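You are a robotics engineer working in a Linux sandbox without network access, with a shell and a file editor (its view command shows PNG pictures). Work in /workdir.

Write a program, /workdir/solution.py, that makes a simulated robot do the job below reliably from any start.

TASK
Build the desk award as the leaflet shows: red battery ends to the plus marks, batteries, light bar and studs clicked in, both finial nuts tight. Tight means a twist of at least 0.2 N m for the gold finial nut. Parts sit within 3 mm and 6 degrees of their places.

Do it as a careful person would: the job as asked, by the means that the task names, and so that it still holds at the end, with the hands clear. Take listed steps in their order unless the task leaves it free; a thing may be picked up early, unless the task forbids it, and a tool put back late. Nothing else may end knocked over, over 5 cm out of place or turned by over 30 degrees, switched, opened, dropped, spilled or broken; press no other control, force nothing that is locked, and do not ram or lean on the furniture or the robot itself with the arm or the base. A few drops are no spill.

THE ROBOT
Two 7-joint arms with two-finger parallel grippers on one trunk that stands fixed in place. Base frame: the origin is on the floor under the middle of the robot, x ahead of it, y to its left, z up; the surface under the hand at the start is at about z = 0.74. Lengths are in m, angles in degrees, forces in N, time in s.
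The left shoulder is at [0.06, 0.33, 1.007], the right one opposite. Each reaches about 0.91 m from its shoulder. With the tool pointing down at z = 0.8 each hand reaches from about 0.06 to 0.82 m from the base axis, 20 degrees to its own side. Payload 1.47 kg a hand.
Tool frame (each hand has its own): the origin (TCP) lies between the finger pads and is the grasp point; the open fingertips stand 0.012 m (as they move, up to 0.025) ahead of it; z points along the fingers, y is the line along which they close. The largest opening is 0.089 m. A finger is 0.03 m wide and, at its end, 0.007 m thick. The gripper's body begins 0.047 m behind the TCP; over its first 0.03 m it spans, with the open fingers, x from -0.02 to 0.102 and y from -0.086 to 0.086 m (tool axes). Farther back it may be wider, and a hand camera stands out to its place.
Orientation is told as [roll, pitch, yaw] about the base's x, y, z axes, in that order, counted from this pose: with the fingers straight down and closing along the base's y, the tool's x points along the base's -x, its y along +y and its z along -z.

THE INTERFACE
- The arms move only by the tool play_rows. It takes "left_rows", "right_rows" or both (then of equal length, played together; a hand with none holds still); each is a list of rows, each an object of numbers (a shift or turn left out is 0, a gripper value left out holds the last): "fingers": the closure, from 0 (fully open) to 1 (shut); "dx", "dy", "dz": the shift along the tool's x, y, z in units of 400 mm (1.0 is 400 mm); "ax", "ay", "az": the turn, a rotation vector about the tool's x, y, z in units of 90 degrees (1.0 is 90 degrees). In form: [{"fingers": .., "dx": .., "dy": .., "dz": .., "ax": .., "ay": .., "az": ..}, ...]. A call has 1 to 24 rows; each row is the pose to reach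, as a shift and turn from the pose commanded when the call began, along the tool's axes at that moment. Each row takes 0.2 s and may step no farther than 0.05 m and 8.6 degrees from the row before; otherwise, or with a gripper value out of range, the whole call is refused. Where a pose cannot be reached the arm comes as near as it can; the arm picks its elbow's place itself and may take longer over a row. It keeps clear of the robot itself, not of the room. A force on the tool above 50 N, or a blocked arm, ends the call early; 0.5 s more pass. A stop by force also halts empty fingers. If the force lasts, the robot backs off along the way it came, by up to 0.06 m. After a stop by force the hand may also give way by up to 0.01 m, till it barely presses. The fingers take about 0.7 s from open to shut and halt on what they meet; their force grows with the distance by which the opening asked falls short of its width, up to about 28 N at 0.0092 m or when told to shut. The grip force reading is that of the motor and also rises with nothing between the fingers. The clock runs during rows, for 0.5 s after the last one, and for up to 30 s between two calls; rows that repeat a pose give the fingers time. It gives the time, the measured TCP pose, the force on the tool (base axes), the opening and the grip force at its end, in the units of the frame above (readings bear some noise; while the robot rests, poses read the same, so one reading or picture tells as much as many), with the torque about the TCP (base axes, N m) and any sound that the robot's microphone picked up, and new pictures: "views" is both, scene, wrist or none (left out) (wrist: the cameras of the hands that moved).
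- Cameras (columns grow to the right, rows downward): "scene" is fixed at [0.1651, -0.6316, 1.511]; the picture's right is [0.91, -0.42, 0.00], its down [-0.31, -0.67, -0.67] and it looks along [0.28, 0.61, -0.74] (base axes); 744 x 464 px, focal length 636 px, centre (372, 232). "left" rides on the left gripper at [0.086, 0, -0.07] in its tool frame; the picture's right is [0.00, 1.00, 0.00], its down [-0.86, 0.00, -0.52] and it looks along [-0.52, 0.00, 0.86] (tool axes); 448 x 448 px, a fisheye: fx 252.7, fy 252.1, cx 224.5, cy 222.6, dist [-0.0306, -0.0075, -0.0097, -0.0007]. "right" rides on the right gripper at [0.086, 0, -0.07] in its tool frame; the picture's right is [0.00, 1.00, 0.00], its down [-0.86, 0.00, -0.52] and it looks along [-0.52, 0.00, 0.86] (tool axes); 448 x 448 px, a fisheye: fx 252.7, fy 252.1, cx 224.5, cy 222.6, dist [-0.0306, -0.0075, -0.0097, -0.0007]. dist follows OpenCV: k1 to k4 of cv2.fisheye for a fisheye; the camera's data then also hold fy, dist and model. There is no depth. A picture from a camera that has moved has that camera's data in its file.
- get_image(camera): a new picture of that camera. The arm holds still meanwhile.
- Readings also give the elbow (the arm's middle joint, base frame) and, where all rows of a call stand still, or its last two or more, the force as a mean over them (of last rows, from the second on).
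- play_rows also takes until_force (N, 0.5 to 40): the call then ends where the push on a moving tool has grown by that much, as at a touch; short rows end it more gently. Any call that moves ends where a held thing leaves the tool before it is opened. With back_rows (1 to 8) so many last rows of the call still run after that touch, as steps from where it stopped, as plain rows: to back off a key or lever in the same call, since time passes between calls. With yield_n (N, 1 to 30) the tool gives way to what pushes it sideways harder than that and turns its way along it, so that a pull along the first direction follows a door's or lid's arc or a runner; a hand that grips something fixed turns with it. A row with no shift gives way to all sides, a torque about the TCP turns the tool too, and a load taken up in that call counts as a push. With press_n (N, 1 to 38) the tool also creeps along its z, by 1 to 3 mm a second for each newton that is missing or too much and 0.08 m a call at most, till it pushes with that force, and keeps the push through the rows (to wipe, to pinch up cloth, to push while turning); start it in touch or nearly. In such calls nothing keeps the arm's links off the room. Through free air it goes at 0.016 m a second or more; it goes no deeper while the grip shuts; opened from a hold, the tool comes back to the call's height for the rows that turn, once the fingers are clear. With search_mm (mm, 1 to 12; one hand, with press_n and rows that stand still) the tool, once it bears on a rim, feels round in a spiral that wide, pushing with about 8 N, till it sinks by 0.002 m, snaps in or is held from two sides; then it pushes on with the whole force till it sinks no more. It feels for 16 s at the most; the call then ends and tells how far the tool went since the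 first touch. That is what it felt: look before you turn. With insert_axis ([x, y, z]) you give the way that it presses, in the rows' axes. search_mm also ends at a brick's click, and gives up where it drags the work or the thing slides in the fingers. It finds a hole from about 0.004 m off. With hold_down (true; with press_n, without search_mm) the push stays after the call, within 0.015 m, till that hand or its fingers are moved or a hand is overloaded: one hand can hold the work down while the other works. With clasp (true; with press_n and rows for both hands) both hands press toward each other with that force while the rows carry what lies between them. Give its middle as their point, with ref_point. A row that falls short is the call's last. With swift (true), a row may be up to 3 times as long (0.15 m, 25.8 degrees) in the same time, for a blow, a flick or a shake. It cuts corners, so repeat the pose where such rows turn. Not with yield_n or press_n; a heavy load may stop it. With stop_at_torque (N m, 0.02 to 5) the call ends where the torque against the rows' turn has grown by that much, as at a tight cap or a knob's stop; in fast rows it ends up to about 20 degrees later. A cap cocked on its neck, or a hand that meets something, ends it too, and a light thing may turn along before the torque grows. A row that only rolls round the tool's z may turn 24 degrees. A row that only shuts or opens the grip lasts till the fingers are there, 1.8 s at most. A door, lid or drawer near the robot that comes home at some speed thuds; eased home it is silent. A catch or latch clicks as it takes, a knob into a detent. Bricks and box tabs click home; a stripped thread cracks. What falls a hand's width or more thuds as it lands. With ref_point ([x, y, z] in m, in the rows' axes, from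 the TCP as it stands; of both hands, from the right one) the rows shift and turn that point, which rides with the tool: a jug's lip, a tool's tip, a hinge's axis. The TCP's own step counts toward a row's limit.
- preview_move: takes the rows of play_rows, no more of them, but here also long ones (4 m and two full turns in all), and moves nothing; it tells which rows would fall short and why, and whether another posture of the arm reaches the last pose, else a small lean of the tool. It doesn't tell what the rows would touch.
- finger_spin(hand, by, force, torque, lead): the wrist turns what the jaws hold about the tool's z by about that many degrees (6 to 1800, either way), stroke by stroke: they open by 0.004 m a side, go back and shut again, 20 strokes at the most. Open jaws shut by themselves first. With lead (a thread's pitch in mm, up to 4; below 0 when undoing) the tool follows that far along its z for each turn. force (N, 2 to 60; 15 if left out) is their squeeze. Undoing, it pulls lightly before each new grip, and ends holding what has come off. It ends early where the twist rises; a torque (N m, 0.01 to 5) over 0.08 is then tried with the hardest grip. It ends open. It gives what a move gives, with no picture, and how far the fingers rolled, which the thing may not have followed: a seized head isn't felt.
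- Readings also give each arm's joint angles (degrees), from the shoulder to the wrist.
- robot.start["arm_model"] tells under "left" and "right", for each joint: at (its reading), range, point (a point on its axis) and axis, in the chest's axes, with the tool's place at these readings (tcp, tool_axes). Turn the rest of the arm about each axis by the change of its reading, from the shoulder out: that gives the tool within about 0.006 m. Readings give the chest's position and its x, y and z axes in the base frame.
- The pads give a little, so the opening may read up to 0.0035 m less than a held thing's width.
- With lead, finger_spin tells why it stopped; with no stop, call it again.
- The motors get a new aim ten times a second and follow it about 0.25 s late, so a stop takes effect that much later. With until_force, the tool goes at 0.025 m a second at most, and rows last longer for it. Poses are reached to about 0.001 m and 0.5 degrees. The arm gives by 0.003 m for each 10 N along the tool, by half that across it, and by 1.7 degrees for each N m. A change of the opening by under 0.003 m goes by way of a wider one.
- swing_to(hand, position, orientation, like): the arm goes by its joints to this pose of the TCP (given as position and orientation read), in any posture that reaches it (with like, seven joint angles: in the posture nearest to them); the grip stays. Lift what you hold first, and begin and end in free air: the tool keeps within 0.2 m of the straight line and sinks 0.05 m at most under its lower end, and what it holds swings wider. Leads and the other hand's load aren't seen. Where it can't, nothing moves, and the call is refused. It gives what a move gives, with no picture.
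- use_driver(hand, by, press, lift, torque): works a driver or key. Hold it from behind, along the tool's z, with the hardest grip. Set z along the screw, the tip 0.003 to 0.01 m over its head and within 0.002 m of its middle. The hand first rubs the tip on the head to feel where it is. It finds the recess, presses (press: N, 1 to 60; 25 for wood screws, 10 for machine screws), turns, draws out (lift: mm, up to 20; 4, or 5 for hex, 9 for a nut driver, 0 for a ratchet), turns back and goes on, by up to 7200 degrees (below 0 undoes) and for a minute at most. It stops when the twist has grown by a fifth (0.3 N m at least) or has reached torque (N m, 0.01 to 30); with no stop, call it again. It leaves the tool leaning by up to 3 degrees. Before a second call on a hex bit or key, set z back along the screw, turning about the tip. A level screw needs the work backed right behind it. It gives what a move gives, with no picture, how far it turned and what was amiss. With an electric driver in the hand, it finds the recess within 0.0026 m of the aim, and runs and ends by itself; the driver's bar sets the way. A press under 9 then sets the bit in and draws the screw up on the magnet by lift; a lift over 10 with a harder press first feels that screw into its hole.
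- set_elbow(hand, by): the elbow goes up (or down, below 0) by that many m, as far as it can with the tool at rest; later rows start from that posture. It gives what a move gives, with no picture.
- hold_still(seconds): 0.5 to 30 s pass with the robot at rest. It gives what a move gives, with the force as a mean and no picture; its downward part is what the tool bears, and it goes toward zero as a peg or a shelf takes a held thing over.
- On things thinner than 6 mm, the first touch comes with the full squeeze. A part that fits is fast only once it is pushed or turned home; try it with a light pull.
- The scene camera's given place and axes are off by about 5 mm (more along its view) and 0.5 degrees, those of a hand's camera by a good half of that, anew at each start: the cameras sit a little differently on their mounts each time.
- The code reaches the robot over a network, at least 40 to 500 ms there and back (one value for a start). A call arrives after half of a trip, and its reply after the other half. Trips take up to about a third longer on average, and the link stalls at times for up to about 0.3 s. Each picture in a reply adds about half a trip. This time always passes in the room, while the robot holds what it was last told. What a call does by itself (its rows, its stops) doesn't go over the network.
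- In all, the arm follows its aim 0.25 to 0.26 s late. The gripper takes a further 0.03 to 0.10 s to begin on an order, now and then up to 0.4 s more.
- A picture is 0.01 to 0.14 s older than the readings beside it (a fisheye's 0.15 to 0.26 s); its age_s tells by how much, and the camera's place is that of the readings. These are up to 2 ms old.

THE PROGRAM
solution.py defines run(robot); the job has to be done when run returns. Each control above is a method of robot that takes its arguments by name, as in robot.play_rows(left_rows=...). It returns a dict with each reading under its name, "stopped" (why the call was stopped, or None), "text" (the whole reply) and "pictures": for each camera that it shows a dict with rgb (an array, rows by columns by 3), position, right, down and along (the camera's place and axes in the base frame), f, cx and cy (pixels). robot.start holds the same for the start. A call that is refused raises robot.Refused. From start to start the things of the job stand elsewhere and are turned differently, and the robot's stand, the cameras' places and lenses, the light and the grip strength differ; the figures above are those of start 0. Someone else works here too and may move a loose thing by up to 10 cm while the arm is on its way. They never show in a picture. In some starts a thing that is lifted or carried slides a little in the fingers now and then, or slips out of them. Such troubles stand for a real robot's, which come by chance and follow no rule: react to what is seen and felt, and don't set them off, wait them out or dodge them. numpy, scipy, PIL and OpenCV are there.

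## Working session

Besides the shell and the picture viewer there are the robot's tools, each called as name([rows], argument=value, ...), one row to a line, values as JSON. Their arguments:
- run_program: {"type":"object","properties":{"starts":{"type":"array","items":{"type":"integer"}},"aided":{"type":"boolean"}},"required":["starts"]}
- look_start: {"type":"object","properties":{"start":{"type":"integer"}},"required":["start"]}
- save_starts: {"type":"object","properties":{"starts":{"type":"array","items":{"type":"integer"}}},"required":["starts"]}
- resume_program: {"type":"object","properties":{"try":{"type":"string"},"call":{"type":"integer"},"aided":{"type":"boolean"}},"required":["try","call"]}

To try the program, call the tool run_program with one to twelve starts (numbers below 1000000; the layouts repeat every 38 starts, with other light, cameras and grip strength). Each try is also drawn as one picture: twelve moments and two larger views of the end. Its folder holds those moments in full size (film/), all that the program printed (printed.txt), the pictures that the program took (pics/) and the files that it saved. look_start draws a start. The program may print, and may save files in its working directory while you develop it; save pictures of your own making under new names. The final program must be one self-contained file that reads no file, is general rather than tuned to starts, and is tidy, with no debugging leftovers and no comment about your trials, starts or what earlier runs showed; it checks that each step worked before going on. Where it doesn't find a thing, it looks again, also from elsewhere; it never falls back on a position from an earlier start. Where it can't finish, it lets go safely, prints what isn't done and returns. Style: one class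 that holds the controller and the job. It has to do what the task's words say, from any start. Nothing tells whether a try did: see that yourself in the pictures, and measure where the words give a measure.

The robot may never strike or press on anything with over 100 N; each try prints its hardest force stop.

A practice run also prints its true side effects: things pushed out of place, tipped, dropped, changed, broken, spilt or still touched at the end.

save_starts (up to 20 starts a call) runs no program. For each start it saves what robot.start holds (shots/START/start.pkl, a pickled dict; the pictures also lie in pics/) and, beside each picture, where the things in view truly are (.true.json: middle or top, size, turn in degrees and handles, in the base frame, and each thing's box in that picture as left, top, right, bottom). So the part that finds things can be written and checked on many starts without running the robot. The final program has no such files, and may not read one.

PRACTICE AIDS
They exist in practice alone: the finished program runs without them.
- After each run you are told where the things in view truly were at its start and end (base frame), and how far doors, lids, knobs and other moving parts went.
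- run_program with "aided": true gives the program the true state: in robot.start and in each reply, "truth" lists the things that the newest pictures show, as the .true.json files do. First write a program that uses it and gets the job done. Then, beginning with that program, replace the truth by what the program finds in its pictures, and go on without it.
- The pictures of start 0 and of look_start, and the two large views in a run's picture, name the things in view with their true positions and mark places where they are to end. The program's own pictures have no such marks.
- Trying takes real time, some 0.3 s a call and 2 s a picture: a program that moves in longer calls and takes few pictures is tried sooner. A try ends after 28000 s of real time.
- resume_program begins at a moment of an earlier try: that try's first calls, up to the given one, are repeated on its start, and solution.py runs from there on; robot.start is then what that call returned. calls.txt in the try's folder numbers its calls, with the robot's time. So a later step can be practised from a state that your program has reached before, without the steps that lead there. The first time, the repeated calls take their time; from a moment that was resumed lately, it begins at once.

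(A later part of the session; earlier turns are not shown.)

```bash
cd /workdir; cat runs/008_start31/log.txt | cut -c1-230; echo; cat runs/008_start107/log.txt | cut -c1-500
```

```text
* 7 grip l t 14.3 p 547.1 189.3 780.8 [0.0, 0.1, 178.1] F [0.9, 0.3, 0.3] T [0.0, -0.01, -0.03] w 0.0151 20.9 J3,7 [6.7, 17.3]
* 10  l t 24.1 p 454.0 12.2 864.5 [-6.1, -0.1, 90.2] F [0.6, 0.7, -0.1] T [-0.03, -0.01, -0.01] w 0.0151 21.2 J3,7 [20.6, -40.9]
seat [0.4537931  0.0129     0.80480295]
* 15  l t 28.8 p 453.6 13.0 824.3 [-5.8, 0.1, 89.9] F [-0.2, 0.3, 0.1] T [0.0, -0.02, 0.01] w 0.0148 20.4 J3,7 [19.6, -39.1]
   >> 16 play_rows stopped in row 6 (left hand): the force on the tool changed by as much as was asked; the commanded pose now lies on the row's line, as far along as the tool got {'stopped in row 6 (left hand)': "the force on the
* 16 down5 l t 30.7 p 454.6 13.0 810.5 [-5.8, -0.3, 90.0] F [0.4, 0.8, 0.9] T [0.04, 0.01, 0.0] w 0.0148 21.3 J3,7 [18.7, -37.4]
* 18 grip l t 32.2 p 454.6 13.1 810.5 [-5.6, 0.1, 90.0] F [0.7, 0.8, -1.1] T [0.01, -0.02, -0.01] w 0.022 0.0 J3,7 [19.0, -38.1]
* 22  l t 43.6 p 455.3 30.9 830.2 [-0.1, 0.1, 8.0] F [-0.2, -1.1, 0.5] T [0.01, 0.0, 0.01] w 0.0001 16.5 J3,7 [22.8, -128.3]
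   >> 23 play_rows stopped in row 5 (left hand): the force on the tool changed by as much as was asked; the commanded pose now lies on the row's line, as far along as the tool got {'stopped in row 5 (left hand)': "the force on the
* 23 down5 l t 45.3 p 456.4 30.5 816.7 [-0.1, 0.1, 8.0] F [0.7, 0.6, 1.5] T [0.0, -0.04, -0.02] w 0.0001 16.3 J3,7 [22.3, -127.6]
* 24 press10 {} l t 47.0 p 456.9 29.8 816.3 [-0.1, -0.1, 8.1] F [-3.1, 1.8, 10.8] T [0.09, 0.05, 0.05] w 0.0001 16.4 J3,7 [22.3, -127.2]
   >> 25 play_rows  {'heard': 'snap'}
* 25 press20 {} l t 48.8 p 456.8 28.4 813.5 [-0.3, -0.1, 7.9] F [-5.3, 2.7, 20.2] T [0.05, 0.2, 0.0] w 0.0001 15.0 J3,7 [22.4, -127.2]
* 36 grip r t 66.6 p 504.7 -159.4 863.7 [-0.5, -0.1, -89.9] F [0.2, 0.0, 0.1] T [0.03, 0.04, -0.01] w 0.0258 20.7 J3,7 [-32.0, -74.9]
      T grooved maple pillar [0.457, 0.105, 0.982] -90.0 0
      T grooved maple pillar [0.505, -0.23, 0.809] 90.0 0
seat pillar [0.4564     0.1059     0.88881789]
* 44  r t 77.4 p 456.8 105.7 1037.1 [-0.1, -0.3, -90.0] F [0.0, 0.4, -1.0] T [0.0, 0.0, -0.02] w 0.0258 21.0 J3,7 [-20.5, -47.2]
   >> 45 play_rows stopped in row 20 (right hand): the force on the tool changed by as much as was asked; the commanded pose now lies on the row's line, as far along as the tool got {'stopped in row 20 (right hand)': "the force on
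* 45 down5 r t 84.4 p 456.5 105.6 888.7 [-0.2, -0.3, -90.0] F [0.1, -0.9, 0.1] T [0.01, 0.04, 0.01] w 0.0258 21.0 J3,7 [-19.8, -49.0]
* 46 press10 {} r t 86.2 p 456.6 105.9 888.6 [-0.2, -0.3, -90.0] F [-4.1, -3.2, 10.6] T [-0.17, 0.15, 0.02] w 0.0258 20.6 J3,7 [-19.7, -49.0]
* 47 grip r t 87.9 p 456.5 105.7 888.6 [-0.2, -0.3, -90.0] F [-1.1, 0.2, 0.4] T [-0.01, -0.03, -0.01] w 0.0401 0.1 J3,7 [-19.7, -48.9]
      T grooved maple pillar [0.457, 0.105, 0.834] -90.0 0
      T grooved maple pillar [0.505, -0.23, 0.809] 90.0 0
* 58 grip r t 100.6 p 505.0 -229.9 863.8 [0.2, 0.3, -89.6] F [-0.6, 0.0, 0.4] T [0.0, 0.02, -0.01] w 0.026 20.8 J3,7 [-28.1, -81.0]
      T grooved maple pillar [0.457, 0.105, 0.834] -90.0 0
      T grooved maple pillar [0.457, -0.044, 0.982] 90.0 0
seat pillar [ 0.4564     -0.0441      0.88881789]
* 64  r t 107.3 p 456.8 -44.0 1036.9 [0.0, 0.0, -90.1] F [-0.1, 0.2, -0.6] T [-0.02, 0.01, 0.02] w 0.026 20.2 J3,7 [-12.3, -54.4]
   >> 65 play_rows stopped in row 20 (right hand): the force on the tool changed by as much as was asked; the commanded pose now lies on the row's line, as far along as the tool got {'stopped in row 20 (right hand)': "the force on
* 65 down5 r t 114.3 p 456.2 -44.0 889.1 [0.0, -0.1, -90.1] F [-0.2, -0.5, 0.7] T [-0.04, -0.01, 0.0] w 0.026 21.3 J3,7 [-16.3, -56.4]
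* 66 press10 {} r t 116.1 p 456.7 -43.9 889.0 [0.0, 0.0, -90.1] F [-2.2, -3.0, 9.7] T [-0.08, 0.14, 0.0] w 0.026 20.5 J3,7 [-16.2, -56.5]
* 67 grip r t 117.9 p 456.5 -44.0 889.1 [0.0, -0.1, -90.1] F [0.4, 0.7, -0.1] T [-0.04, -0.02, 0.02] w 0.04 0.1 J3,7 [-16.2, -56.4]
      T grooved maple pillar [0.457, 0.105, 0.834] -90.0 0
      T grooved maple pillar [0.456, -0.045, 0.834] 90.0 0
* 80 grip l t 135.4 p 499.1 281.3 825.4 [-0.1, 0.0, 90.1] F [-0.5, 0.2, -0.7] T [0.02, 0.04, 0.0] w 0.0076 20.7 J3,7 [13.0, -81.6]
      T blue play panel [0.457, 0.03, 0.939] -89.0 0
seat play [0.4564     0.0309     0.85573005]
* 88  l t 145.9 p 457.0 31.1 980.9 [0.3, -0.1, 90.1] F [0.4, 0.1, -1.3] T [0.01, 0.03, 0.01] w 0.0076 20.9 J3,7 [28.9, -50.8]
   >> 89 play_rows stopped in row 16 (left hand): the force on the tool changed by as much as was asked; the commanded pose now lies on the row's line, as far along as the tool got {'stopped in row 16 (left hand)': "the force on t
* 89 down5 l t 151.5 p 456.0 31.4 865.5 [0.3, -0.1, 90.1] F [-0.8, 0.8, -0.2] T [-0.05, 0.05, 0.01] w 0.0076 20.9 J3,7 [30.9, -46.1]
   >> 90 play_rows  {'the left tool went since the first touch': [-0.0007, 0.0006, -0.0005]}
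* 90 press10 {'search_mm': 3} l t 168.7 p 455.6 31.9 865.1 [-1.0, -0.7, 90.2] F [-5.3, 4.2, 7.8] T [0.01, 0.25, -0.35] w 0.0076 20.8 J3,7 [30.4, -44.7]
* 91 grip l t 170.9 p 455.0 32.1 864.9 [-0.9, -0.7, 90.1] F [0.5, 0.6, 0.2] T [0.01, 0.0, -0.02] w 0.0202 0.3 J3,7 [30.4, -44.9]
      T blue play panel [0.455, 0.031, 0.824] -90.0 0
* 103 grip l t 184.7 p 333.7 343.6 777.4 [-0.2, -0.1, 80.2] F [-0.1, -0.3, -0.4] T [-0.03, 0.0, -0.02] w 0.0163 20.6 J3,7 [-1.5, -101.9]
      T walnut middle rail [0.457, 0.032, 0.91] -90.0 0
seat rail [0.4564     0.0309     0.87695126]
* 110  l t 193.5 p 456.6 30.6 932.2 [-0.1, -0.3, 89.8] F [0.8, -0.5, 0.1] T [-0.03, 0.0, -0.01] w 0.0163 20.8 J3,7 [29.6, -49.3]
   >> 111 play_rows stopped in row 7 (left hand): the force on the tool changed by as much as was asked; the commanded pose now lies on the row's line, as far along as the tool got {'stopped in row 7 (left hand)': "the force on th
* 111 down5 l t 196.4 p 456.5 29.5 887.4 [-0.1, -0.2, 89.8] F [-0.1, 0.8, 0.9] T [-0.03, 0.02, 0.02] w 0.0163 20.8 J3,7 [29.0, -47.4]
   >> 112 play_rows stopped in row 6 (left hand): it sank and bears again, or is held from two sides; the commanded pose is now the measured one {'the left tool went since the first touch': [0.0009, 0.0006, -0.0001], 'stopped in r
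* 112 press10 {'search_mm': 3} l t 207.6 p 457.5 29.6 887.3 [-0.3, -0.4, 89.5] F [-4.0, -0.1, 0.8] T [0.01, 0.07, 0.17] w 0.0163 21.0 J3,7 [28.8, -47.5]
* 113 grip l t 208.9 p 458.8 30.1 887.3 [-0.3, -0.4, 89.5] F [0.2, -0.7, 0.7] T [0.0, -0.01, 0.03] w 0.026 0.1 J3,7 [28.7, -47.6]
      T walnut middle rail [0.457, 0.031, 0.866] -90.0 0
* 122 grip l t 218.9 p 557.1 338.9 781.3 [0.2, -0.3, 102.9] F [-1.0, -0.3, -0.2] T [-0.01, -0.02, 0.03] w 0.0061 20.7 J3,7 [7.8, -74.3]
      T gold name panel [0.456, 0.031, 0.913] -90.0 0
seat name [0.4564    0.0309    0.8946289]
* 129  l t 227.6 p 456.2 30.7 935.0 [-0.1, -0.2, 90.0] F [0.1, -0.1, -0.1] T [0.0, 0.01, 0.02] w 0.0061 20.2 J3,7 [27.2, -49.7]
   >> 130 play_rows stopped in row 6 (left hand): the force on the tool changed by as much as was asked; the commanded pose now lies on the row's line, as far along as the tool got {'stopped in row 6 (left hand)': "the force on th
* 130 down5 l t 229.8 p 455.8 31.0 904.3 [-0.2, -0.2, 90.0] F [0.4, 0.2, 1.0] T [0.03, 0.02, 0.02] w 0.0061 20.6 J3,7 [26.9, -48.7]
   >> 131 play_rows stopped in row 6 (left hand): it sank and bears again, or is held from two sides; the commanded pose is now the measured one {'the left tool went since the first touch': [-0.0014, 0.0012, 0.0001], 'stopped in r
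* 131 press10 {'search_mm': 3} l t 236.7 p 455.0 32.1 904.3 [-0.5, 0.2, 89.7] F [0.3, 0.2, 2.0] T [0.09, -0.01, 0.04] w 0.0061 20.4 J3,7 [26.8, -49.3]
* 132 grip l t 238.1 p 455.0 32.1 904.3 [-0.5, 0.2, 89.7] F [-0.3, -0.7, 0.0] T [0.0, 0.0, 0.01] w 0.0198 0.1 J3,7 [26.8, -49.3]
      T gold name panel [0.457, 0.032, 0.882] -90.0 0

* 10 grip r t 20.7 p 505.2 -160.1 863.9 [-0.1, 0.1, -90.4] F [0.6, -0.3, 0.6] T [-0.02, 0.0, 0.03] w 0.0261 26.8 J3,7 [0.0, -68.8]
   >> 11 play_rows stopped in row 7 (right hand): the held thing left the tool; the commanded pose is now the measured one {'stopped in row 7 (right hand)': 'the held thing left the tool; the commanded pose is now the measured one'}
      T grooved maple pillar [0.505, -0.16, 0.809] -91.0 0
      T grooved maple pillar [0.505, -0.23, 0.809] 90.0 0
seat pillar [0.4564     0.1059     0.88881789]
* 18  r t 31.6 p 456.6 104.9 1036.6 [-0.4, 0.1, -90.0] F [-0.7, 1.3, -1.0] T [-0.03, 0.0, -0.01] w 0.0003 21.9 J3,7 [13.8, -39.3]
   >> 19 play_rows stopped in row 14 (right hand): the force on the tool changed by as much as was asked; the commanded pose now lies on the row's line, as far along as the tool got {'stopped in row 14 (right hand)': "the force on the tool changed by as much as was asked; the commanded pose now lies on the row's line, as far along as the tool got"}
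* 19 down5 r t 37.0 p 458.0 105.2 941.5 [-0.4, 0.0, -90.0] F [0.1, -0.2, 0.5] T [-0.03, 0.02, -0.03] w 0.0003 21.7 J3,7 [13.8, -38.8]
   >> 20 play_rows  {'the right tool went since the first touch': [0.0043, 0.0005, -0.0001]}
* 20 press10 {'search_mm': 3} r t 54.4 p 462.6 105.9 941.3 [-0.4, 0.5, -89.8] F [-2.3, 2.2, 7.5] T [0.06, 0.09, -0.03] w 0.0003 22.3 J3,7 [14.1, -39.3]
* 21 grip r t 56.6 p 462.6 105.8 941.5 [-0.4, 0.5, -89.9] F [-0.3, -0.5, -0.2] T [-0.02, 0.03, 0.04] w 0.0399 0.1 J3,7 [14.1, -39.3]
      T grooved maple pillar [0.505, -0.16, 0.809] -91.0 0
      T grooved maple pillar [0.505, -0.23, 0.809] 90.0 0
* 33 grip r t 72.9 p 504.0 -231.0 862.9 [-0.1, -0.1, -90.1] F [-0.4, -0.1, -0.2] T [-0.02, -0.02, -0.03] w 0.0263 26.9 J3,7 [0.4, -77.2]
      T grooved maple pillar [0.505, -0.16, 0.809] -91.0 0
      T grooved maple pillar [0.456, -0.042, 0.979] 90.0 0
seat pillar [ 0.4564     -0.0441      0.88881789]
* 41  r t 83.7 p 455.6 -43.6 1036.3 [-0.1, 0.1, -89.7] F [0.4, 0.0, -0.2] T [-0.03, -0.01, 0.0] w 0.0263 26.8 J3,7 [13.5, -54.2]
   >> 42 play_rows stopped in row 2 (right hand): the force on the tool changed by as much as was asked; the commanded pose now lies on the row's line, as far along as the tool got {'stopped in row 2 (right hand)': "the force on the tool changed by as much as was asked; the commanded pose now lies on the row's line, as far along as the tool got"}
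* 42 down5 r t 85.3 p 455.5 -43.6 1034.5 [-0.1, 0.1, -89.7] F [0.2, -0.5, -0.3] T [-0.02, 0.0, 0.01] w 0.0263 26.5 J3,7 [13.5, -54.2]
   >> 43 play_rows  {'the right tool went since the first touch': [-0.0001, -0.0033, -0.0803]}
* 43 press10 {'search_mm': 3} r t 95.9 p 455.4 -46.7 954.0 [0.6, 0.6, -89.7] F [0.1, -0.7, -0.4] T [-0.01, -0.04, -0.02] w 0.0263 26.9 J3,7 [13.5, -54.2]
* 44 grip r t 97.5 p 455.4 -46.7 954.0 [0.6, 0.6, -89.7] F [0.3, -0.1, 0.8] T [0.0, -0.01, 0.0] w 0.0401 0.1 J3,7 [13.5, -54.2]
      T grooved maple pillar [0.505, -0.16, 0.809] -91.0 0
      T grooved maple pillar [0.456, -0.046, 0.834] 90.0 0
* 57 grip l t 119.1 p 304.1 30.7 776.0 [-0.2, 0.1, 90.0] F [0.5, 0.9, 0.4] T [-0.02, -0.01, 0.01] w 0.0298 26.7 J3,7 [4.2, -38.3]
      T walnut top beam [0.456, 0.031, 0.931] -90.0 0
seat beam [0.4564     0.0309     0.92163658]
* 65  l t 131.3 p 456.2 31.6 951.0 [0.1, 0.0, 90.0] F [0.1, 0.3, -0.3] T [0.01, 0.0, -0.01] w 0.0298 27.0 J3,7 [-4.2, -53.4]
   >> 66 play_rows stopped in row 5 (left hand): the force on the tool changed by as much as was asked; the commanded pose now lies on the row's line, as far along as the tool got {'stopped in row 5 (left hand)': "the force on the tool changed by as much as was asked; the commanded pose now lies on the row's line, as far along as the tool got"}
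* 66 down5 l t 134.2 p 456.1 30.4 919.2 [-0.2, 0.1, 89.9] F [-0.6, 0.4, -0.4] T [0.01, -0.01, 0.02] w 0.0298 26.6 J3,7 [-3.8, -53.4]
* 67 press10 {} l t 136.2 p 456.6 30.7 915.0 [-0.6, 0.5, 89.9] F [-1.7, 2.4, 8.7] T [-0.25, 0.06, 0.01] w 0.0298 26.7 J3,7 [-3.7, -53.5]
* 68 grip l t 138.2 p 456.6 30.7 915.0 [-0.6, 0.5, 90.0] F [0.5, 0.6, 0.1] T [0.04, -0.02, -0.01] w 0.0397 0.1 J3,7 [-3.7, -53.5]
      T walnut top beam [0.457, 0.03, 0.895] -90.0 5
* 80 grip r t 157.4 p 450.4 -299.5 806.4 [-0.1, -0.1, -90.0] F [-0.1, 0.0, -0.6] T [0.01, 0.01, 0.0] w 0.01 27.0 J3,7 [-10.2, -85.9]
      T gold star crest [0.456, 0.031, 0.948] -90.0 0
seat crest [0.4564     0.0309     0.95781279]
* 88  r t 170.4 p 455.8 31.4 973.8 [0.0, 0.2, -90.0] F [-0.6, 0.3, 0.3] T [0.01, -0.04, 0.0] w 0.01 26.7 J3,7 [12.9, -45.6]
   >> 89 play_rows stopped in row 3 (right hand): the force on the tool changed by as much as was asked; the commanded pose now lies on the row's line, as far along as the tool got {'stopped in row 3 (right hand)': "the force on the tool changed by as much as was asked; the commanded pose now lies on the row's line, as far along as the tool got"}
* 89 down5 r t 172.7 p 454.8 31.4 959.9 [0.0, 0.2, -90.0] F [0.3, 0.6, -0.5] T [-0.02, -0.01, 0.01] w 0.01 27.1 J3,7 [13.0, -45.4]
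* 90 press10 {} r t 174.6 p 456.1 30.9 949.4 [0.3, 0.1, -90.1] F [-0.1, -2.5, 9.2] T [-0.18, 0.03, -0.01] w 0.01 27.0 J3,7 [12.9, -45.1]
* 91 grip r t 176.6 p 455.9 30.9 949.6 [0.4, 0.1, -90.0] F [-0.4, -0.4, 0.2] T [0.01, -0.01, 0.06] w 0.0247 0.0 J3,7 [13.0, -45.1]
      T gold star crest [0.456, 0.033, 0.923] -90.0 6
* 103 grip r t 194.4 p 238.3 -377.7 767.9 [0.0, 0.0, -179.5] F [0.1, -0.9, 0.0] T [0.0, -0.03, -0.01] w 0.0264 27.4 J3,7 [-73.5, 26.7]
      T walnut middle rail [0.334, 0.345, 0.755] -100.0 0
      T walnut top beam [0.457, 0.03, 0.895] -90.0 6
      T gold finial nut [0.456, -0.043, 0.937] 27.0 0
      T gold finial nut [0.247, 0.0, 0.763] 27.0 0
seat [ 0.4564     -0.0441      0.94377946]
   >> 111 play_rows stopped in row 4 (right hand): the force on the tool changed by as much as was asked; the commanded pose now lies on the row's line, as far along as the tool got {'stopped in row 4 (right hand)': "the force on the tool changed by as much as was asked; the commanded pose now lies on the row's line, as far along as the tool got"}
* 111 down4 r t 207.6 p 456.6 -43.4 944.8 [0.1, 0.1, 179.9] F [-0.3, -0.1, 0.1] T [0.0, 0.0, -0.03] w 0.0264 27.1 J3,7 [-23.6, 34.2]
      T walnut middle rail [0.334, 0.345, 0.755] -100.0 0
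      T walnut top beam [0.457, 0.03, 0.895] -90.0 6
      T gold finial nut [0.456, -0.044, 0.931] 27.0 0
      T gold finial nut [0.247, 0.0, 0.763] 27.0 0
   >> 113 finger_spin the grip shut on nothing {'fingers rolled': 120.0, 'strokes': 2}
* 113 spin r t 227.5 p 456.1 -44.0 942.7 [0.1, 0.3, -119.9] F [-0.5, 0.8, 0.1] T [-0.02, 0.04, -0.04] w 0.0001 22.2 J3,7 [-13.1, -25.2]
t: 227.5
left_position: [0.3021, 0.5006, 0.9936]
left_orient ... ]
right_mean force: [-0.19, 0.14, -0.04]
right_wrist_torque: [-0.02, 0.04, -0.04]
right_grip_width: 0.0001
right_finger_force: 22.2
right_joint angles: [48.6, 4.9, -13.1, 115.5, 1.3, 59.5, -25.2]
right_elbow: [0.1184, -0.2812, 1.2938]
chest position: [0.0, 0.0, 1.0071]
chest axes: [[1.0, 0.0, 0.0], [0.0, 1.0, 0.0], [0.0, 0.0, 1.0]]
fingers rolled: 120.0
strokes: 2
stopped: the grip shut on nothing
      T walnut middle rail [0.334, 0.345, 0.755] -100.0 0
      T walnut top beam [0.457, 0.03, 0.895] -90.0 5
      T gold finial nut [0.464, 0.005, 0.916] 86.0 136
      T gold finial nut [0.247, 0.0, 0.763] 27.0 0
* 123 grip r t 241.7 p 247.5 0.5 776.6 [-0.2, -0.1, -90.0] F [0.0, -0.9, 0.3] T [-0.01, -0.01, 0.02] w 0.0264 26.4 J3,7 [1.4, -29.7]
      T walnut middle rail [0.334, 0.345, 0.755] -100.0 0
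      T walnut top beam [0.457, 0.03, 0.895] -90.0 5
      T gold finial nut [0.464, 0.005, 0.916] 86.0 136
      T gold finial nut [0.456, 0.105, 0.931] -63.0 3
seat [0.4564     0.1059     0.94377946]
   >> 131 play_rows stopped in row 3 (right hand): the force on the tool changed by as much as was asked; the commanded pose now lies on the row's line, as far along as the tool got {'stopped in row 3 (right hand)': "the force on the tool changed by as much as was asked; the commanded pose now lies on the row's line, as far along as the tool got"}
* 131 down4 r t 256.5 p 457.0 105.1 947.6 [-0.2, 0.2, -179.9] F [-0.3, -0.3, 0.2] T [0.0, 0.0, 0.03] w 0.0264 27.1 J3,7 [-6.6, 45.8]
      T walnut middle rail [0.334, 0.345, 0.755] -100.0 0
      T walnut top beam [0.457, 0.03, 0.895] -90.0 5
      T gold finial nut [0.463, 0.005, 0.916] 86.0 136
      T gold finial nut [0.456, 0.105, 0.928] -63.0 0
   >> 133 finger_spin  {'fingers rolled': 720.0, 'strokes': 6}
* 133 spin r t 305.8 p 456.1 105.6 946.1 [0.8, 0.7, 179.9] F [-0.2, -0.2, 0.4] T [0.03, -0.02, 0.01] w 0.0404 0.0 J3,7 [6.3, 50.4]
t: 305.8
left_position: [0.3021, 0.5006, 0.9936]
left_orient ... 9]
right_wrist_force: [-0.2, -0.2, 0.4]
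right_mean force: [-0.01, -0.06, -0.04]
right_wrist_torque: [0.03, -0.02, 0.01]
right_grip_width: 0.0404
right_finger_force: 0.0
right_joint angles: [43.0, 24.2, 6.3, 88.6, -3.9, 67.6, 50.4]
right_elbow: [0.1791, -0.211, 1.2538]
chest position: [0.0, 0.0, 1.0071]
chest axes: [[1.0, 0.0, 0.0], [0.0, 1.0, 0.0], [0.0, 0.0, 1.0]]
fingers rolled: 720.0
strokes: 6
      T walnut middle rail [0.334, 0.345, 0.755] -100.0 0
      T walnut top beam [0.457, 0.03, 0.895] -90.0 5
      T gold finial nut [0.463, 0.005, 0.916] 86.0 136
      T gold finial nut [0.456, 0.105, 0.926] -64.0 0
   >> 135 finger_spin  {'fingers rolled': 720.0, 'strokes': 6}
* 135 spin r t 355.7 p 456.5 105.7 943.1 [1.5, 0.3, -179.8] F [0.2, -0.1, 0.8] T [0.02, -0.01, -0.03] w 0.0404 0.1 J3,7 [10.4, 51.4]
t: 355.7
left_position: [0.3021, 0.5006, 0.9936]
left_orient ... 8]
right_wrist_force: [0.2, -0.1, 0.8]
right_mean force: [-0.09, 0.09, -0.1]
right_wrist_torque: [0.02, -0.01, -0.03]
right_grip_width: 0.0404
right_finger_force: 0.1
right_joint angles: [39.9, 25.2, 10.4, 87.5, -6.0, 68.6, 51.4]
right_elbow: [0.1876, -0.2122, 1.2514]
chest position: [0.0, 0.0, 1.0071]
chest axes: [[1.0, 0.0, 0.0], [0.0, 1.0, 0.0], [0.0, 0.0, 1.0]]
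fingers rolled: 720.0
strokes: 6
      T walnut middle rail [0.334, 0.345, 0.755] -100.0 0
      T walnut top beam [0.457, 0.03, 0.895] -90.0 5
      T gold finial nut [0.464, 0.005, 0.916] 87.0 136
      T gold finial nut [0.456, 0.105, 0.924] -63.0 0
   >> 137 finger_spin  {'fingers rolled': 720.0, 'strokes': 6}
* 137 spin r t 405.0 p 457.1 106.2 941.9 [2.5, 0.5, 179.5] F [-0.6, 0.3, 0.2] T [-0.02, 0.03, 0.02] w 0.0397 0.1 J3,7 [11.1, 52.9]
t: 405.0
left_position: [0.3021, 0.5006, 0.9936]
left_orient ... ]
right_wrist_force: [-0.6, 0.3, 0.2]
right_mean force: [-0.28, -0.12, -0.26]
right_wrist_torque: [-0.02, 0.03, 0.02]
right_grip_width: 0.0397
right_finger_force: 0.1
right_joint angles: [39.7, 26.1, 11.1, 86.4, -7.3, 69.7, 52.9]
right_elbow: [0.1887, -0.2087, 1.2472]
chest position: [0.0, 0.0, 1.0071]
chest axes: [[1.0, 0.0, 0.0], [0.0, 1.0, 0.0], [0.0, 0.0, 1.0]]
fingers rolled: 720.0
strokes: 6
      T walnut middle rail [0.334, 0.345, 0.755] -100.0 0
      T walnut top beam [0.457, 0.03, 0.895] -90.0 5
      T gold finial nut [0.464, 0.005, 0.916] 87.0 136
      T gold finial nut [0.457, 0.105, 0.922] -59.0 0
   >> 139 finger_spin the twist at the wrist rose to the torque asked for {'fingers rolled': 56.0, 'strokes': 2}
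* 139 spin r t 421.5 p 457.1 106.2 940.8 [2.2, 0.6, 174.1] F [-0.6, 0.4, -0.3] T [0.02, -0.01, -0.01] w 0.041 0.0 J3,7 [10.4, 57.9]
t: 421.5
left_position: [0.3021, 0.5006, 0.9936]
left_orient ... .16, -0.26, 0.01]
right_wrist_torque: [0.02, -0.01, -0.01]
right_grip_width: 0.041
right_finger_force: 0.0
right_joint angles: [40.1, 25.9, 10.4, 86.8, -6.7, 69.3, 57.9]
right_elbow: [0.1869, -0.2094, 1.2478]
chest position: [0.0, 0.0, 1.0071]
chest axes: [[1.0, 0.0, 0.0], [0.0, 1.0, 0.0], [0.0, 0.0, 1.0]]
fingers rolled: 56.0
strokes: 2
stopped: the twist at the wrist rose to the torque asked for
      T walnut middle rail [0.334, 0.345, 0.755] -100.0 0
      T walnut top beam [0.457, 0.03, 0.895] -90.0 5
      T gold finial nut [0.464, 0.005, 0.916] 87.0 136
      T gold finial nut [0.457, 0.105, 0.922] -63.0 0
```

```bash
cd /workdir; cat runs/008_start69/log.txt | cut -c1-2500
```

```text
{'left': {'at': [39.2, -16.0, -14.11, 116.45, -3.92, 79.12, -153.64], 'range': [[-175.0, 175.0], [-116.0, 118.0], [-175.0, 175.0], [-3.0, 181.0], [-175.0, 175.0], [-95.0, 178.0], [-175.0, 175.0]], 'point': [[0.06, 0.33, 0.0], [0.06, 0.33, 0.0], [-0.0026, 0.381, 0.2817], [0.0434, 0.36, 0.2957], [0.3603, 0.209, 0.3069], [0.3603, 0.209, 0.3069], [0.4284, 0.1752, 0.2099]], 'axis': [[0.0, 0.0, -1.0], [0.632, 0.7749, 0.0], [0.2136, -0.1742, -0.9613], [0.4313, 0.8997, -0.0672], [-0.8799, 0.436, 0.1888], [0.444, 0.896, 0.0], [0.0, 0.0, 1.0]], 'slides': [False, False, False, False, False, False, False], 'tcp': [0.4284, 0.1752, 0.0601], 'tool_axes': [[-1.0, 0.0, 0.0], [0.0, 1.0, 0.0], [0.0, 0.0, -1.0]]}, 'right': {'at': [64.08, -29.9, -25.14, 119.55, -12.25, 87.99, -137.62], 'range': [[-175.0, 175.0], [-116.0, 118.0], [-175.0, 175.0], [-3.0, 181.0], [-175.0, 175.0], [-95.0, 178.0], [-175.0, 175.0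]], 'point': [[0.06, -0.33, 0.0], [0.06, -0.33, 0.0], [-0.0038, -0.4614, 0.254], [0.0342, -0.434, 0.2777], [0.3001, -0.2137, 0.3414], [0.3001, -0.2137, 0.3414], [0.3563, -0.1625, 0.2444]], 'axis': [[0.0, 0.0, 1.0], [-0.8994, 0.4371, 0.0], [-0.2178, -0.4483, 0.8669], [-0.6532, 0.7269, 0.2118], [0.7383, 0.6736, -0.035], [-0.674, 0.7387, -0.0003], [0.0002, -0.0001, -1.0]], 'slides': [False, False, False, False, False, False, False], 'tcp': [0.3563, -0.1625, 0.0946], 'tool_axes': [[-1.0, 0.0, -0.0002], [0.0, 1.0, -0.0001], [0.0002, -0.0001, -1.0]]}}
  J 0.0 [0.4285, 0.1753, 1.0671] [0.0, 0.0, 0.0] [39.2, -16.0, -14.1, 116.4, -3.9, 79.1, -153.6] [0.0446, 0.3622, 1.3036]
PV 0.62 {'stopped': None, 'text': 'left hand would fall short: row 2, 3 (row 2: the arm is stretched; short by 0.141 m and 0.0 degrees; another posture of the arm reaches the last pose)', 'left hand would fall short': 'row 2, 3 (row 2: the arm is stretched; short by 0.141 m and 0.0 degrees; another posture of the arm reaches the last pose)', 'truth': [{'name': 'maple battery cover', 'centre': [0.27, 0.28, 0.76], 'size': [0.216, 0.056, 0.023], 'yaw': -90.0, 'tilt': 0, 'foot_top_z': [0.749, 0.772]}, {'name': 'grooved maple pillar', 'centre': [0.505, -0.16, 0.809], 'size': [0.026, 0.026, 0.12], 'yaw': -90.0, 'tilt': 0, 'foot_top_z': [0.749, 0.869]}, {'name': 'grooved maple pillar', 'centre': [0.505, -0.23, 0.809], 'size': [0.026, 0.026, 0.12], 'yaw': 90.0, 'tilt': 0, 'foot_top_z': [0.749, 0.869]}, {'name': 'blue play panel', 'centre': [0.499, 0.28, 0.784], 'size': [0.135, 0.008, 0.07], 'yaw': -90.0, 'tilt': 0, 'foot_top_z': [0.749, 0.819]}, {'name': 'walnut middle rail', 'centre': [0.334, 0.345, 0.755], 'size': [0.135, 0.016, 0.013], 'yaw': -100.0, 'tilt': 0, 'foot_top_z': [0.749, 0.762]}, {'name': 'gold name panel',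 'centre': [0.557, 0.339, 0.759], 'size': [0.135, 0.006, 0.021], 'yaw': -77.0, 'tilt': 0, 'foot_top_z': [0.749, 0.77]}, {'name': 'walnut top beam', 'centre': [0.303, 0.03, 0.756], 'size': [0.196, 0.03, 0.014], 'yaw': -90.0, 'tilt': 0, 'foot_top_z': [0.749, 0.763]}, {'name': 'gold star crest', 'centre': [0.45, -0.3, 0.78], 'size': [0.051, 0.01, 0.063], 'yaw': -90.0, 'tilt': 0, 'foot_top_z': [0.749, 0.812]}, {'name': 'green battery cell', 'centre': [0.376, -0.219, 0.756], 'size': [0.05, 0.014, 0.014], 'yaw': -48.0, 'tilt': 0, 'foot_top_z': [0.749, 0.763]}, {'name': 'green battery cell', 'centre': [0.514, -0.301, 0.756], 'size': [0.05, 0.014, 0.014], 'yaw': -100.0, 'tilt': 0, 'foot_top_z': [0.749, 0.763]}, {'name': 'green battery cell', 'centre': [0.357, -0.316, 0.756], 'size': [0.05, 0.014, 0.014], 'yaw': -105.0, 'tilt': 0, 'foot_top_z': [0.749, 0.763]}, {'name': 'blue star stud', 'centre': [0.357, -0.131, 0.754], 'size': [0.024, 0.024, 0.011], 'yaw': 23.0, 'tilt': 0, 'foot_top_z': [0.749, 0.76]}, {'name': 'blue star stud', 'centre': [0.318, -0.218, 0.754], 'size': [0.024, 0.024, 0.011], 'yaw': -18.0, 'tilt': 0, 'foot_top_z': [0.749, 0.76]}, {'name': 'blue star stud', 'centre': [0.534, -0.37, 0.745], 'size': [0.024, 0.024, 0.011], 'yaw': 134.0, 'tilt': 0, 'foot_top_z': [0.74, 0.751]}, {'name': 'gold finial nut', 'centre': [0.238, -0.377, 0.754], 'si
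PV 1.11 {'stopped': None, 'text': "left hand would fall short: row 3, 4 (row 3: the arm would meet the robot's body; short by 0.0 m and 27.0 degrees; another posture of the arm reaches the last pose)", 'left hand would fall short': "row 3, 4 (row 3: the arm would meet the robot's body; short by 0.0 m and 27.0 degrees; another posture of the arm reaches the last pose)", 'truth': [{'name': 'maple battery cover', 'centre': [0.27, 0.28, 0.76], 'size': [0.216, 0.056, 0.023], 'yaw': -90.0, 'tilt': 0, 'foot_top_z': [0.749, 0.772]}, {'name': 'grooved maple pillar', 'centre': [0.505, -0.16, 0.809], 'size': [0.026, 0.026, 0.12], 'yaw': -90.0, 'tilt': 0, 'foot_top_z': [0.749, 0.869]}, {'name': 'grooved maple pillar', 'centre': [0.505, -0.23, 0.809], 'size': [0.026, 0.026, 0.12], 'yaw': 90.0, 'tilt': 0, 'foot_top_z': [0.749, 0.869]}, {'name': 'blue play panel', 'centre': [0.499, 0.28, 0.784], 'size': [0.135, 0.008, 0.07], 'yaw': -90.0, 'tilt': 0, 'foot_top_z': [0.749, 0.819]}, {'name': 'walnut middle rail', 'centre': [0.334, 0.345, 0.755], 'size': [0.135, 0.016, 0.013], 'yaw': -100.0, 'tilt': 0, 'foot_top_z': [0.749, 0.762]}, {'name': 'gold name panel', 'centre': [0.557, 0.339, 0.759], 'size': [0.135, 0.006, 0.021], 'yaw': -77.0, 'tilt': 0, 'foot_top_z': [0.749, 0.77]}, {'name': 'walnut top beam', 'centre': [0.303, 0.03, 0.756], 'size': [0.196, 0.03, 0.014], 'yaw': -90.0, 'tilt': 0, 'foot_top_z': [0.749, 0.763]}, {'name': 'gold star crest', 'centre': [0.45, -0.3, 0.78], 'size': [0.051, 0.01, 0.063], 'yaw': -90.0, 'tilt': 0, 'foot_top_z': [0.749, 0.812]}, {'name': 'green battery cell', 'centre': [0.376, -0.219, 0.756], 'size': [0.05, 0.014, 0.014], 'yaw': -48.0, 'tilt': 0, 'foot_top_z': [0.749, 0.763]}, {'name': 'green battery cell', 'centre': [0.514, -0.301, 0.756], 'size': [0.05, 0.014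, 0.014], 'yaw': -100.0, 'tilt': 0, 'foot_top_z': [0.749, 0.763]}, {'name': 'green battery cell', 'centre': [0.357, -0.316, 0.756], 'size': [0.05, 0.014, 0.014], 'yaw': -105.0, 'tilt': 0, 'foot_top_z': [0.749, 0.763]}, {'name': 'blue star stud', 'centre': [0.357, -0.131, 0.754], 'size': [0.024, 0.024, 0.011], 'yaw': 23.0, 'tilt': 0, 'foot_top_z': [0.749, 0.76]}, {'name': 'blue star stud', 'centre': [0.318, -0.218, 0.754], 'size': [0.024, 0.024, 0.011], 'yaw': -18.0, 'tilt': 0, 'foot_top_z': [0.749, 0.76]}, {'name': 'blue star stud', 'centre': [0.534, -0.37, 0.745], 'size': [0.024, 0.024, 0.011], 'yaw': 134.0, 'tilt': 0, 'foot_top_z': [0.74, 0.751]}, {'name': 'gold finial nut', 'centre':
t: 3.2
left_position: [0.3998, 0.3999, 1.1003]
left_orientation: [0.1, 0.1, 89.9]
left_wrist_force: [-0.2, -1.0, 0.3]
left_wrist_torque: [0.0, 0.01, 0.03]
left_grip_width: 0.0887
left_finger_force: 0.1
left_joint angles: [74.8, -56.2, -48.0, 115.3, -39.7, 105.5, -59.5]
left_elbow: [0.0389, 0.555, 1.1963]
right_position: [0.3564, -0.1623, 1.1016]
right_orientation: [0.0, 0.0, 0.0]
right_wrist_force: [-0.1, -0.3, -0.3]
right_wrist_torque: [0.0, 0.02, 0.04]
right_grip_width: 0.089
right_finger_force: 0.0
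right_joint angles: [64.1, -29.9, -25.1, 119.6, -12.3, 88.0, -137.6]
right_elbow: [0.0354, -0.4321, 1.2855]
chest position: [0.0001, -0.0002, 1.0068]
chest axes: [[1.0, 0.0, 0.0], [0.0, 1.0, 0.0], [0.0, 0.0, 1.0]]
  J 3.2 [0.3998, 0.3999, 1.1003] [0.1, 0.1, 89.9] [74.8, -56.2, -48.0, 115.3, -39.7, 105.5, -59.5] [0.0389, 0.555, 1.1963]
  J 3.2 [0.3564, -0.1623, 1.1016] [0.0, 0.0, 0.0] [64.1, -29.9, -25.1, 119.6, -12.3, 88.0, -137.6] [0.0354, -0.4321, 1.2855]
PV 1.05 {'stopped': None, 'text': 'right hand would fall short: row 2, 3 (row 2: the arm is stretched; short by 0.142 m and 0.0 degrees; another posture of the arm reaches the last pose)', 'right hand would fall short': 'row 2, 3 (row 2: the arm is stretched; short by 0.142 m and 0.0 degrees; another posture of the arm reaches the last pose)', 'truth': [{'name': 'maple battery cover', 'centre': [0.27, 0.28, 0.76], 'size': [0.216, 0.056, 0.023], 'yaw': -90.0, 'tilt': 0, 'foot_top_z': [0.749, 0.772]}, {'name': 'grooved maple pillar', 'centre': [0.505, -0.16, 0.809], 'size': [0.026, 0.026, 0.12], 'yaw': -90.0, 'tilt': 0, 'foot_top_z': [0.749, 0.869]}, {'name': 'grooved maple pillar', 'centre': [0.505, -0.23, 0.809], 'size': [0.026, 0.026, 0.12], 'yaw': 90.0, 'tilt': 0, 'foot_top_z': [0.749, 0.869]}, {'name': 'blue play panel', 'centre': [0.499, 0.28, 0.784], 'size': [0.135, 0.008, 0.07], 'yaw': -90.0, 'tilt': 0, 'foot_top_z': [0.749, 0.819]}, {'name': 'walnut middle rail', 'centre': [0.334, 0.345, 0.755], 'size': [0.135, 0.016, 0.013], 'yaw': -100.0, 'tilt': 0, 'foot_top_z': [0.749, 0.762]}, {'name': 'gold name panel', 'centre': [0.557, 0.339, 0.759], 'size': [0.135, 0.006, 0.021], 'yaw': -77.0, 'tilt': 0, 'foot_top_z': [0.749, 0.77]}, {'name': 'walnut top beam', 'centre': [0.303, 0.03, 0.756], 'size': [0.196, 0.03, 0.014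], 'yaw': -90.0, 'tilt': 0, 'foot_top_z': [0.749, 0.763]}, {'name': 'gold star crest', 'centre': [0.45, -0.3, 0.78], 'size': [0.051, 0.01, 0.063], 'yaw': -90.0, 'tilt': 0, 'foot_top_z': [0.749, 0.812]}, {'name': 'green battery cell', 'centre': [0.376, -0.219, 0.756], 'size': [0.05, 0.014, 0.014], 'yaw': -48.0, 'tilt': 0, 'foot_top_z': [0.749, 0.763]}, {'name': 'green battery cell', 'centre': [0.514, -0.301, 0.756], 'size': [0.05, 0.014, 0.014], 'yaw': -100.0, 'tilt': 0, 'foot_top_z': [0.749, 0.763]}, {'name': 'green battery cell', 'centre': [0.357, -0.316, 0.756], 'size': [0.05, 0.014, 0.014], 'yaw': -105.0, 'tilt': 0, 'foot_top_z': [0.749, 0.763]}, {'name': 'blue star stud', 'centre': [0.357, -0.131, 0.754], 'size': [0.024, 0.024, 0.011], 'yaw': 23.0, 'tilt': 0, 'foot_top_z': [0.749, 0.76]}, {'name': 'blue star stud', 'centre': [0.318, -0.218, 0.754], 'size': [0.024, 0.024, 0.011], 'yaw': -18.0, 'tilt': 0, 'foot_top_z': [0.749, 0.76]}, {'name': 'blue star stud', 'centre': [0.534, -0.37, 0.745], 'size': [0.024, 0.024, 0.011], 'yaw': 134.0, 'tilt': 0, 'foot_top_z': [0.74, 0.751]}, {'name': 'gold finial nut', 'centre': [0.238, -0.377, 0.754], '
PV 1.2 {'stopped': None, 'text': "right hand would fall short: row 2, 3, 4 (row 2: the arm would meet the robot's body; short by 0.0 m and 117.0 degrees; another posture of the arm reaches the last pose)", 'right hand would fall short': "row 2, 3, 4 (row 2: the arm would meet the robot's body; short by 0.0 m and 117.0 degrees; another posture of the arm reaches the last pose)", 'truth': [{'name': 'maple battery cover', 'centre': [0.27, 0.28, 0.76], 'size': [0.216, 0.056, 0.023], 'yaw': -90.0, 'tilt': 0, 'foot_top_z': [0.749, 0.772]}, {'name': 'grooved maple pillar', 'centre': [0.505, -0.16, 0.809], 'size': [0.026, 0.026, 0.12], 'yaw':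 -90.0, 'tilt': 0, 'foot_top_z': [0.749, 0.869]}, {'name': 'grooved maple pillar', 'centre': [0.505, -0.23, 0.809], 'size': [0.026, 0.026, 0.12], 'yaw': 90.0, 'tilt': 0, 'foot_top_z': [0.749, 0.869]}, {'name': 'blue play panel', 'centre': [0.499, 0.28, 0.784], 'size': [0.135, 0.008, 0.07], 'yaw': -90.0, 'tilt': 0, 'foot_top_z': [0.749, 0.819]}, {'name': 'walnut middle rail', 'centre': [0.334, 0.345, 0.755], 'size': [0.135, 0.016, 0.013], 'yaw': -100.0, 'tilt': 0, 'foot_top_z': [0.749, 0.762]}, {'name': 'gold name panel', 'centre': [0.557, 0.339, 0.759], 'size': [0.135, 0.006, 0.021], 'yaw': -77.0, 'tilt': 0, 'foot_top_z': [0.749, 0.77]}, {'name': 'walnut top beam', 'centre': [0.303, 0.03, 0.756], 'size': [0.196, 0.03, 0.014], 'yaw': -90.0, 'tilt': 0, 'foot_top_z': [0.749, 0.763]}, {'name': 'gold star crest', 'centre': [0.45, -0.3, 0.78], 'size': [0.051, 0.01, 0.063], 'yaw': -90.0, 'tilt': 0, 'foot_top_z': [0.749, 0.812]}, {'name': 'green battery cell', 'centre': [0.376, -0.219, 0.756], 'size': [0.05, 0.014, 0.014], 'yaw': -48.0, 'tilt': 0, 'foot_top_z': [0.749, 0.763]}, {'name': 'green battery cell', 'centre': [0.514, -0.301, 0.756], 'size': [0.05, 0.014, 0.014], 'yaw': -100.0, 'tilt': 0, 'foot_top_z': [0.749, 0.763]}, {'name': 'green battery cell', 'centre': [0.357, -0.316, 0.756], 'size': [0.05, 0.014, 0.014], 'yaw': -105.0, 'tilt': 0, 'foot_top_z': [0.749, 0.763]}, {'name': 'blue star stud', 'centre': [0.357, -0.131, 0.754], 'size': [0.024, 0.024, 0.011], 'yaw': 23.0, 'tilt': 0, 'foot_top_z': [0.749, 0.76]}, {'name': 'blue star stud', 'centre': [0.318, -0.218, 0.754], 'size': [0.024, 0.024, 0.011], 'yaw': -18.0, 'tilt': 0, 'foot_top_z': [0.749, 0.76]}, {'name': 'blue star stud', 'centre': [0.534, -0.37, 0.745], 'size': [0.024, 0.024, 0.011], 'yaw': 134.0, 'tilt': 0, 'foot_top_z':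 [0.74, 0.751]}, {'name': 'gold finial nut', 
t: 6.0
left_position: [0.3999, 0.3999, 1.1002]
left_orientation: [0.1, 0.0, 89.8]
left_wrist_force: [0.5, -0.1, -0.5]
left_wrist_torque: [-0.02, -0.02, 0.01]
left_grip_width: 0.0887
left_finger_force: 0.1
left_joint angles: [74.8, -56.2, -48.0, 115.3, -39.8, 105.4, -59.6]
left_elbow: [0.0389, 0.555, 1.1963]
right_position: [0.4, -0.4, 1.0999]
right_orientation: [0.2, 0.2, -90.0]
right_wrist_force: [-0.5, 0.1, 0.4]
right_wrist_torque: [-0.02, -0.02, 0.0]
right_grip_width: 0.089
right_finger_force: 0.0
right_joint angles: [64.1, -47.8, -46.7, 116.8, -33.0, 98.4, -66.9]
right_elbow: [0.0073, -0.5205, 1.231]
chest position: [0.0001, -0.0002, 1.0068]
chest axes: [[1.0, -0.0001, 0.0], [0.0001, 1.0, 0.0], [0.0, 0.0, 1.0]]
  J 6.0 [0.4, -0.4, 1.0999] [0.2, 0.2, -90.0] [64.1, -47.8, -46.7, 116.8, -33.0, 98.4, -66.9] [0.0073, -0.5205, 1.231]
go [0.4, 0.4, 1.05] (0, 0, 180)
  J 9.6 [0.4003, 0.3999, 1.0499] [-0.1, 0.1, -179.7] [51.5, -41.8, -45.2, 126.3, -28.4, 86.3, 16.8] [-0.0181, 0.4853, 1.252]
go [0.45, 0, 1.05] (0, 0, 180)
  J 12.6 [0.4478, -0.0006, 1.051] [0.1, 0.0, 179.8] [71.2, 6.9, -33.0, 96.1, 3.9, 78.0, 37.4] [0.1132, 0.2634, 1.2923]
go [0.45, 0, 1.05] (0, 0, 90)
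  J 16.1 [0.4509, 0.0009, 1.0495] [0.1, 0.1, 90.0] [63.2, 6.8, -24.9, 95.8, 3.1, 78.0, -52.2] [0.1192, 0.2675, 1.2924]
go [0.45, 0, 1.05] (0, 0, -90)
  J 22.6 [0.451, -0.0, 1.0503] [0.2, 0.0, -90.1] [79.2, 8.2, -42.2, 95.8, 5.5, 78.1, 126.0] [0.1104, 0.2593, 1.2925]
go [0.2, 0, 1.0] (0, 0, 90)
  J 29.1 [0.2005, 0.0002, 1.0004] [0.1, 0.1, 90.3] [105.7, -27.9, -32.9, 133.4, -15.5, 71.1, -8.7] [0.1147, 0.4168, 1.287]
go [0.2, 0, 0.85] (0, 0, 90)
  J 31.1 [0.2001, 0.0013, 0.8498] [0.2, -0.2, 89.8] [108.0, -13.6, -41.7, 149.0, -13.3, 42.3, -13.2] [0.1014, 0.3488, 1.3003]
go [0.2, 0.3, 0.85] (0, 0, 90)
   >> 11 play_rows  {'left hand out of reach, approached as far as the arm can': "row 7 (row 7: the arm would meet the robot's body; short by 0.016 m and 0.0 degrees)"}
  J 33.2 [0.1999, 0.281, 0.8491] [-0.2, 0.3, 89.8] [56.1, -96.6, -47.3, 181.3, -47.2, 95.4, -33.2] [-0.0732, 0.5941, 1.008]
go [0.2, 0.3, 0.85] (0, 0, 180)
  J 36.8 [0.1997, 0.3017, 0.8505] [-0.1, -0.2, -179.9] [51.2, -100.6, -48.1, 181.0, -47.9, 100.2, 52.0] [-0.0939, 0.587, 0.989]
go [0.2, 0.5, 0.85] (0, 0, 180)
  J 38.9 [0.1984, 0.5006, 0.8495] [-0.1, -0.1, -179.9] [15.2, -95.4, -64.6, 167.1, -66.4, 100.9, 3.4] [-0.2114, 0.453, 1.0004]
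go [0.3, 0.4, 1.05] (0, -31, 180)
  J 41.3 [0.3004, 0.399, 1.0517] [-0.1, -30.8, -180.0] [66.4, -42.3, -55.4, 119.1, -22.2, 117.4, 23.0] [0.0288, 0.5072, 1.2448]
go [0.3, 0.4, 1.05] (0, 31, 180)
  J 44.0 [0.3004, 0.4002, 1.0485] [-0.2, 31.0, -180.0] [42.3, -97.2, -27.5, 158.7, -46.4, 88.9, 28.1] [-0.142, 0.5473, 1.0164]
go [0.35, 0.1, 1.05] (0, 31, 180)
  J 46.6 [0.3493, 0.0992, 1.0521] [0.3, 31.0, -179.9] [61.1, -38.7, -8.1, 144.3, -35.0, 59.1, 68.3] [-0.0024, 0.4588, 1.2694]
go [0.3, 0.05, 1.05] (-45, 0, 180)
  J 49.1 [0.3001, 0.0513, 1.0495] [-44.7, -0.2, 179.9] [63.3, 10.0, -0.1, 95.1, -20.4, 114.9, 61.2] [0.1051, 0.2396, 1.2884]
go [0.3, 0.05, 1.05] (45, 0, 180)
  J 52.6 [0.2998, 0.0493, 1.0504] [44.7, 0.1, -179.8] [65.5, -48.8, -27.4, 154.5, 18.2, 40.8, 30.3] [-0.0004, 0.5131, 1.2352]
go [0.3, 0.05, 1.05] (80, 0, 180)
  J 54.8 [0.3003, 0.0511, 1.0503] [80.1, 0.0, 179.7] [82.8, -74.4, -57.9, 169.9, 33.4, 16.0, -2.2] [0.0689, 0.6084, 1.1124]
go [0.3, 0.4, 1.05] (0, 0, 90)
  J 61.0 [0.3006, 0.4004, 1.0497] [0.1, -0.2, 89.8] [57.9, -70.4, -37.3, 136.8, -36.5, 105.8, -57.9] [-0.0517, 0.5659, 1.1438]
go [0.4, -0.4, 1.05] (0, 0, 180)
  J 64.6 [0.4001, -0.4003, 1.0499] [-0.1, -0.5, 179.9] [39.9, -34.9, -39.0, 126.6, -21.1, 82.9, 9.4] [-0.0227, -0.4399, 1.2709]
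go [0.45, 0, 1.05] (0, 0, 180)
  J 67.5 [0.4504, 0.0007, 1.0492] [0.2, -0.1, 180.0] [56.2, 6.7, -17.0, 95.6, 1.9, 78.1, 38.9] [0.123, -0.271, 1.2912]
go [0.45, 0, 1.05] (0, 0, 90)
  J 71.1 [0.45, -0.0003, 1.0496] [-0.5, 0.1, 90.1] [58.0, 6.1, -18.8, 96.5, 1.6, 77.3, 128.9] [0.1185, -0.2698, 1.2935]
go [0.45, 0, 1.05] (0, 0, -90)
  J 77.5 [0.4497, 0.0001, 1.05] [0.1, 0.1, -89.9] [54.2, 6.3, -15.0, 96.1, 1.7, 77.8, -51.1] [0.1191, -0.271, 1.2936]
go [0.2, 0, 1.0] (0, 0, -90)
  J 79.9 [0.2, 0.0006, 1.0015] [-0.4, -0.1, -89.9] [66.7, -22.5, 0.1, 133.3, 0.4, 69.4, -23.4] [0.0349, -0.3838, 1.2964]
go [0.2, 0, 0.85] (0, 0, -90)
  J 81.8 [0.2003, -0.0001, 0.8499] [0.1, -0.2, -90.0] [65.3, -10.2, 1.7, 149.2, 0.3, 41.1, -23.2] [0.0596, -0.3284, 1.3065]
go [0.2, -0.3, 0.85] (0, 0, -90)
   >> 29 play_rows  {'right hand out of reach, approached as far as the arm can': "row 7 (row 7: the arm would meet the robot's body; short by 0.02 m and 0.0 degrees)"}
  J 84.9 [0.1995, -0.2823, 0.8482] [0.1, 0.0, -90.0] [57.3, -98.0, -48.5, 181.1, -48.5, 97.2, -31.9] [-0.066, -0.5959, 1.0004]
go [0.2, -0.3, 0.85] (0, 0, 180)
  J 89.3 [0.2002, -0.2989, 0.8506] [-0.3, -0.1, 179.9] [51.5, -100.6, -48.3, 181.1, -48.0, 99.7, 52.4] [-0.0957, -0.5859, 0.9866]
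go [0.2, -0.5, 0.85] (0, 0, 180)
  J 91.4 [0.1992, -0.4996, 0.85] [0.0, 0.0, -179.9] [15.7, -96.4, -64.6, 167.0, -66.6, 101.7, 3.6] [-0.2096, -0.4558, 0.9972]
go [0.3, -0.4, 1.05] (0, -31, 180)
  J 93.8 [0.3004, -0.3987, 1.0492] [0.2, -30.7, 179.8] [67.4, -43.6, -55.8, 119.5, -22.8, 117.4, 24.4] [0.0307, -0.5125, 1.2385]
go [0.3, -0.4, 1.05] (0, 31, 180)
  J 96.5 [0.3005, -0.4008, 1.0511] [-0.1, 31.0, 179.8] [43.4, -97.4, -27.5, 158.1, -46.7, 89.7, 28.7] [-0.1376, -0.5523, 1.0176]
go [0.35, -0.1, 1.05] (0, 31, 180)
  J 99.1 [0.3492, -0.0996, 1.05] [-0.1, 30.8, -180.0] [62.5, -38.7, -9.2, 144.4, -35.7, 59.6, 68.9] [0.0014, -0.4612, 1.2664]
go [0.3, -0.05, 1.05] (45, 0, 180)
  J 101.6 [0.2992, -0.0505, 1.0494] [45.2, 0.0, 179.9] [64.9, 10.4, -1.6, 94.8, -20.3, 115.3, 61.4] [0.1054, -0.2366, 1.2841]
go [0.3, -0.05, 1.05] (-45, 0, 180)
  J 105.2 [0.2999, -0.0499, 1.0499] [-44.9, 0.0, -179.7] [66.5, -49.2, -28.6, 154.5, 17.3, 40.8, 30.3] [0.0078, -0.5143, 1.232]
go [0.3, -0.05, 1.05] (-80, 0, 180)
  J 107.4 [0.3004, -0.0497, 1.0504] [-80.1, 0.1, 179.9] [83.6, -75.5, -58.8, 170.5, 30.0, 14.2, 0.3] [0.0749, -0.6097, 1.1065]
go [0.3, -0.4, 1.05] (0, 0, -90)
  J 113.6 [0.3002, -0.4006, 1.0493] [0.0, 0.0, -90.0] [58.1, -70.9, -37.4, 136.8, -36.6, 106.0, -57.5] [-0.0506, -0.5705, 1.1431]
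```

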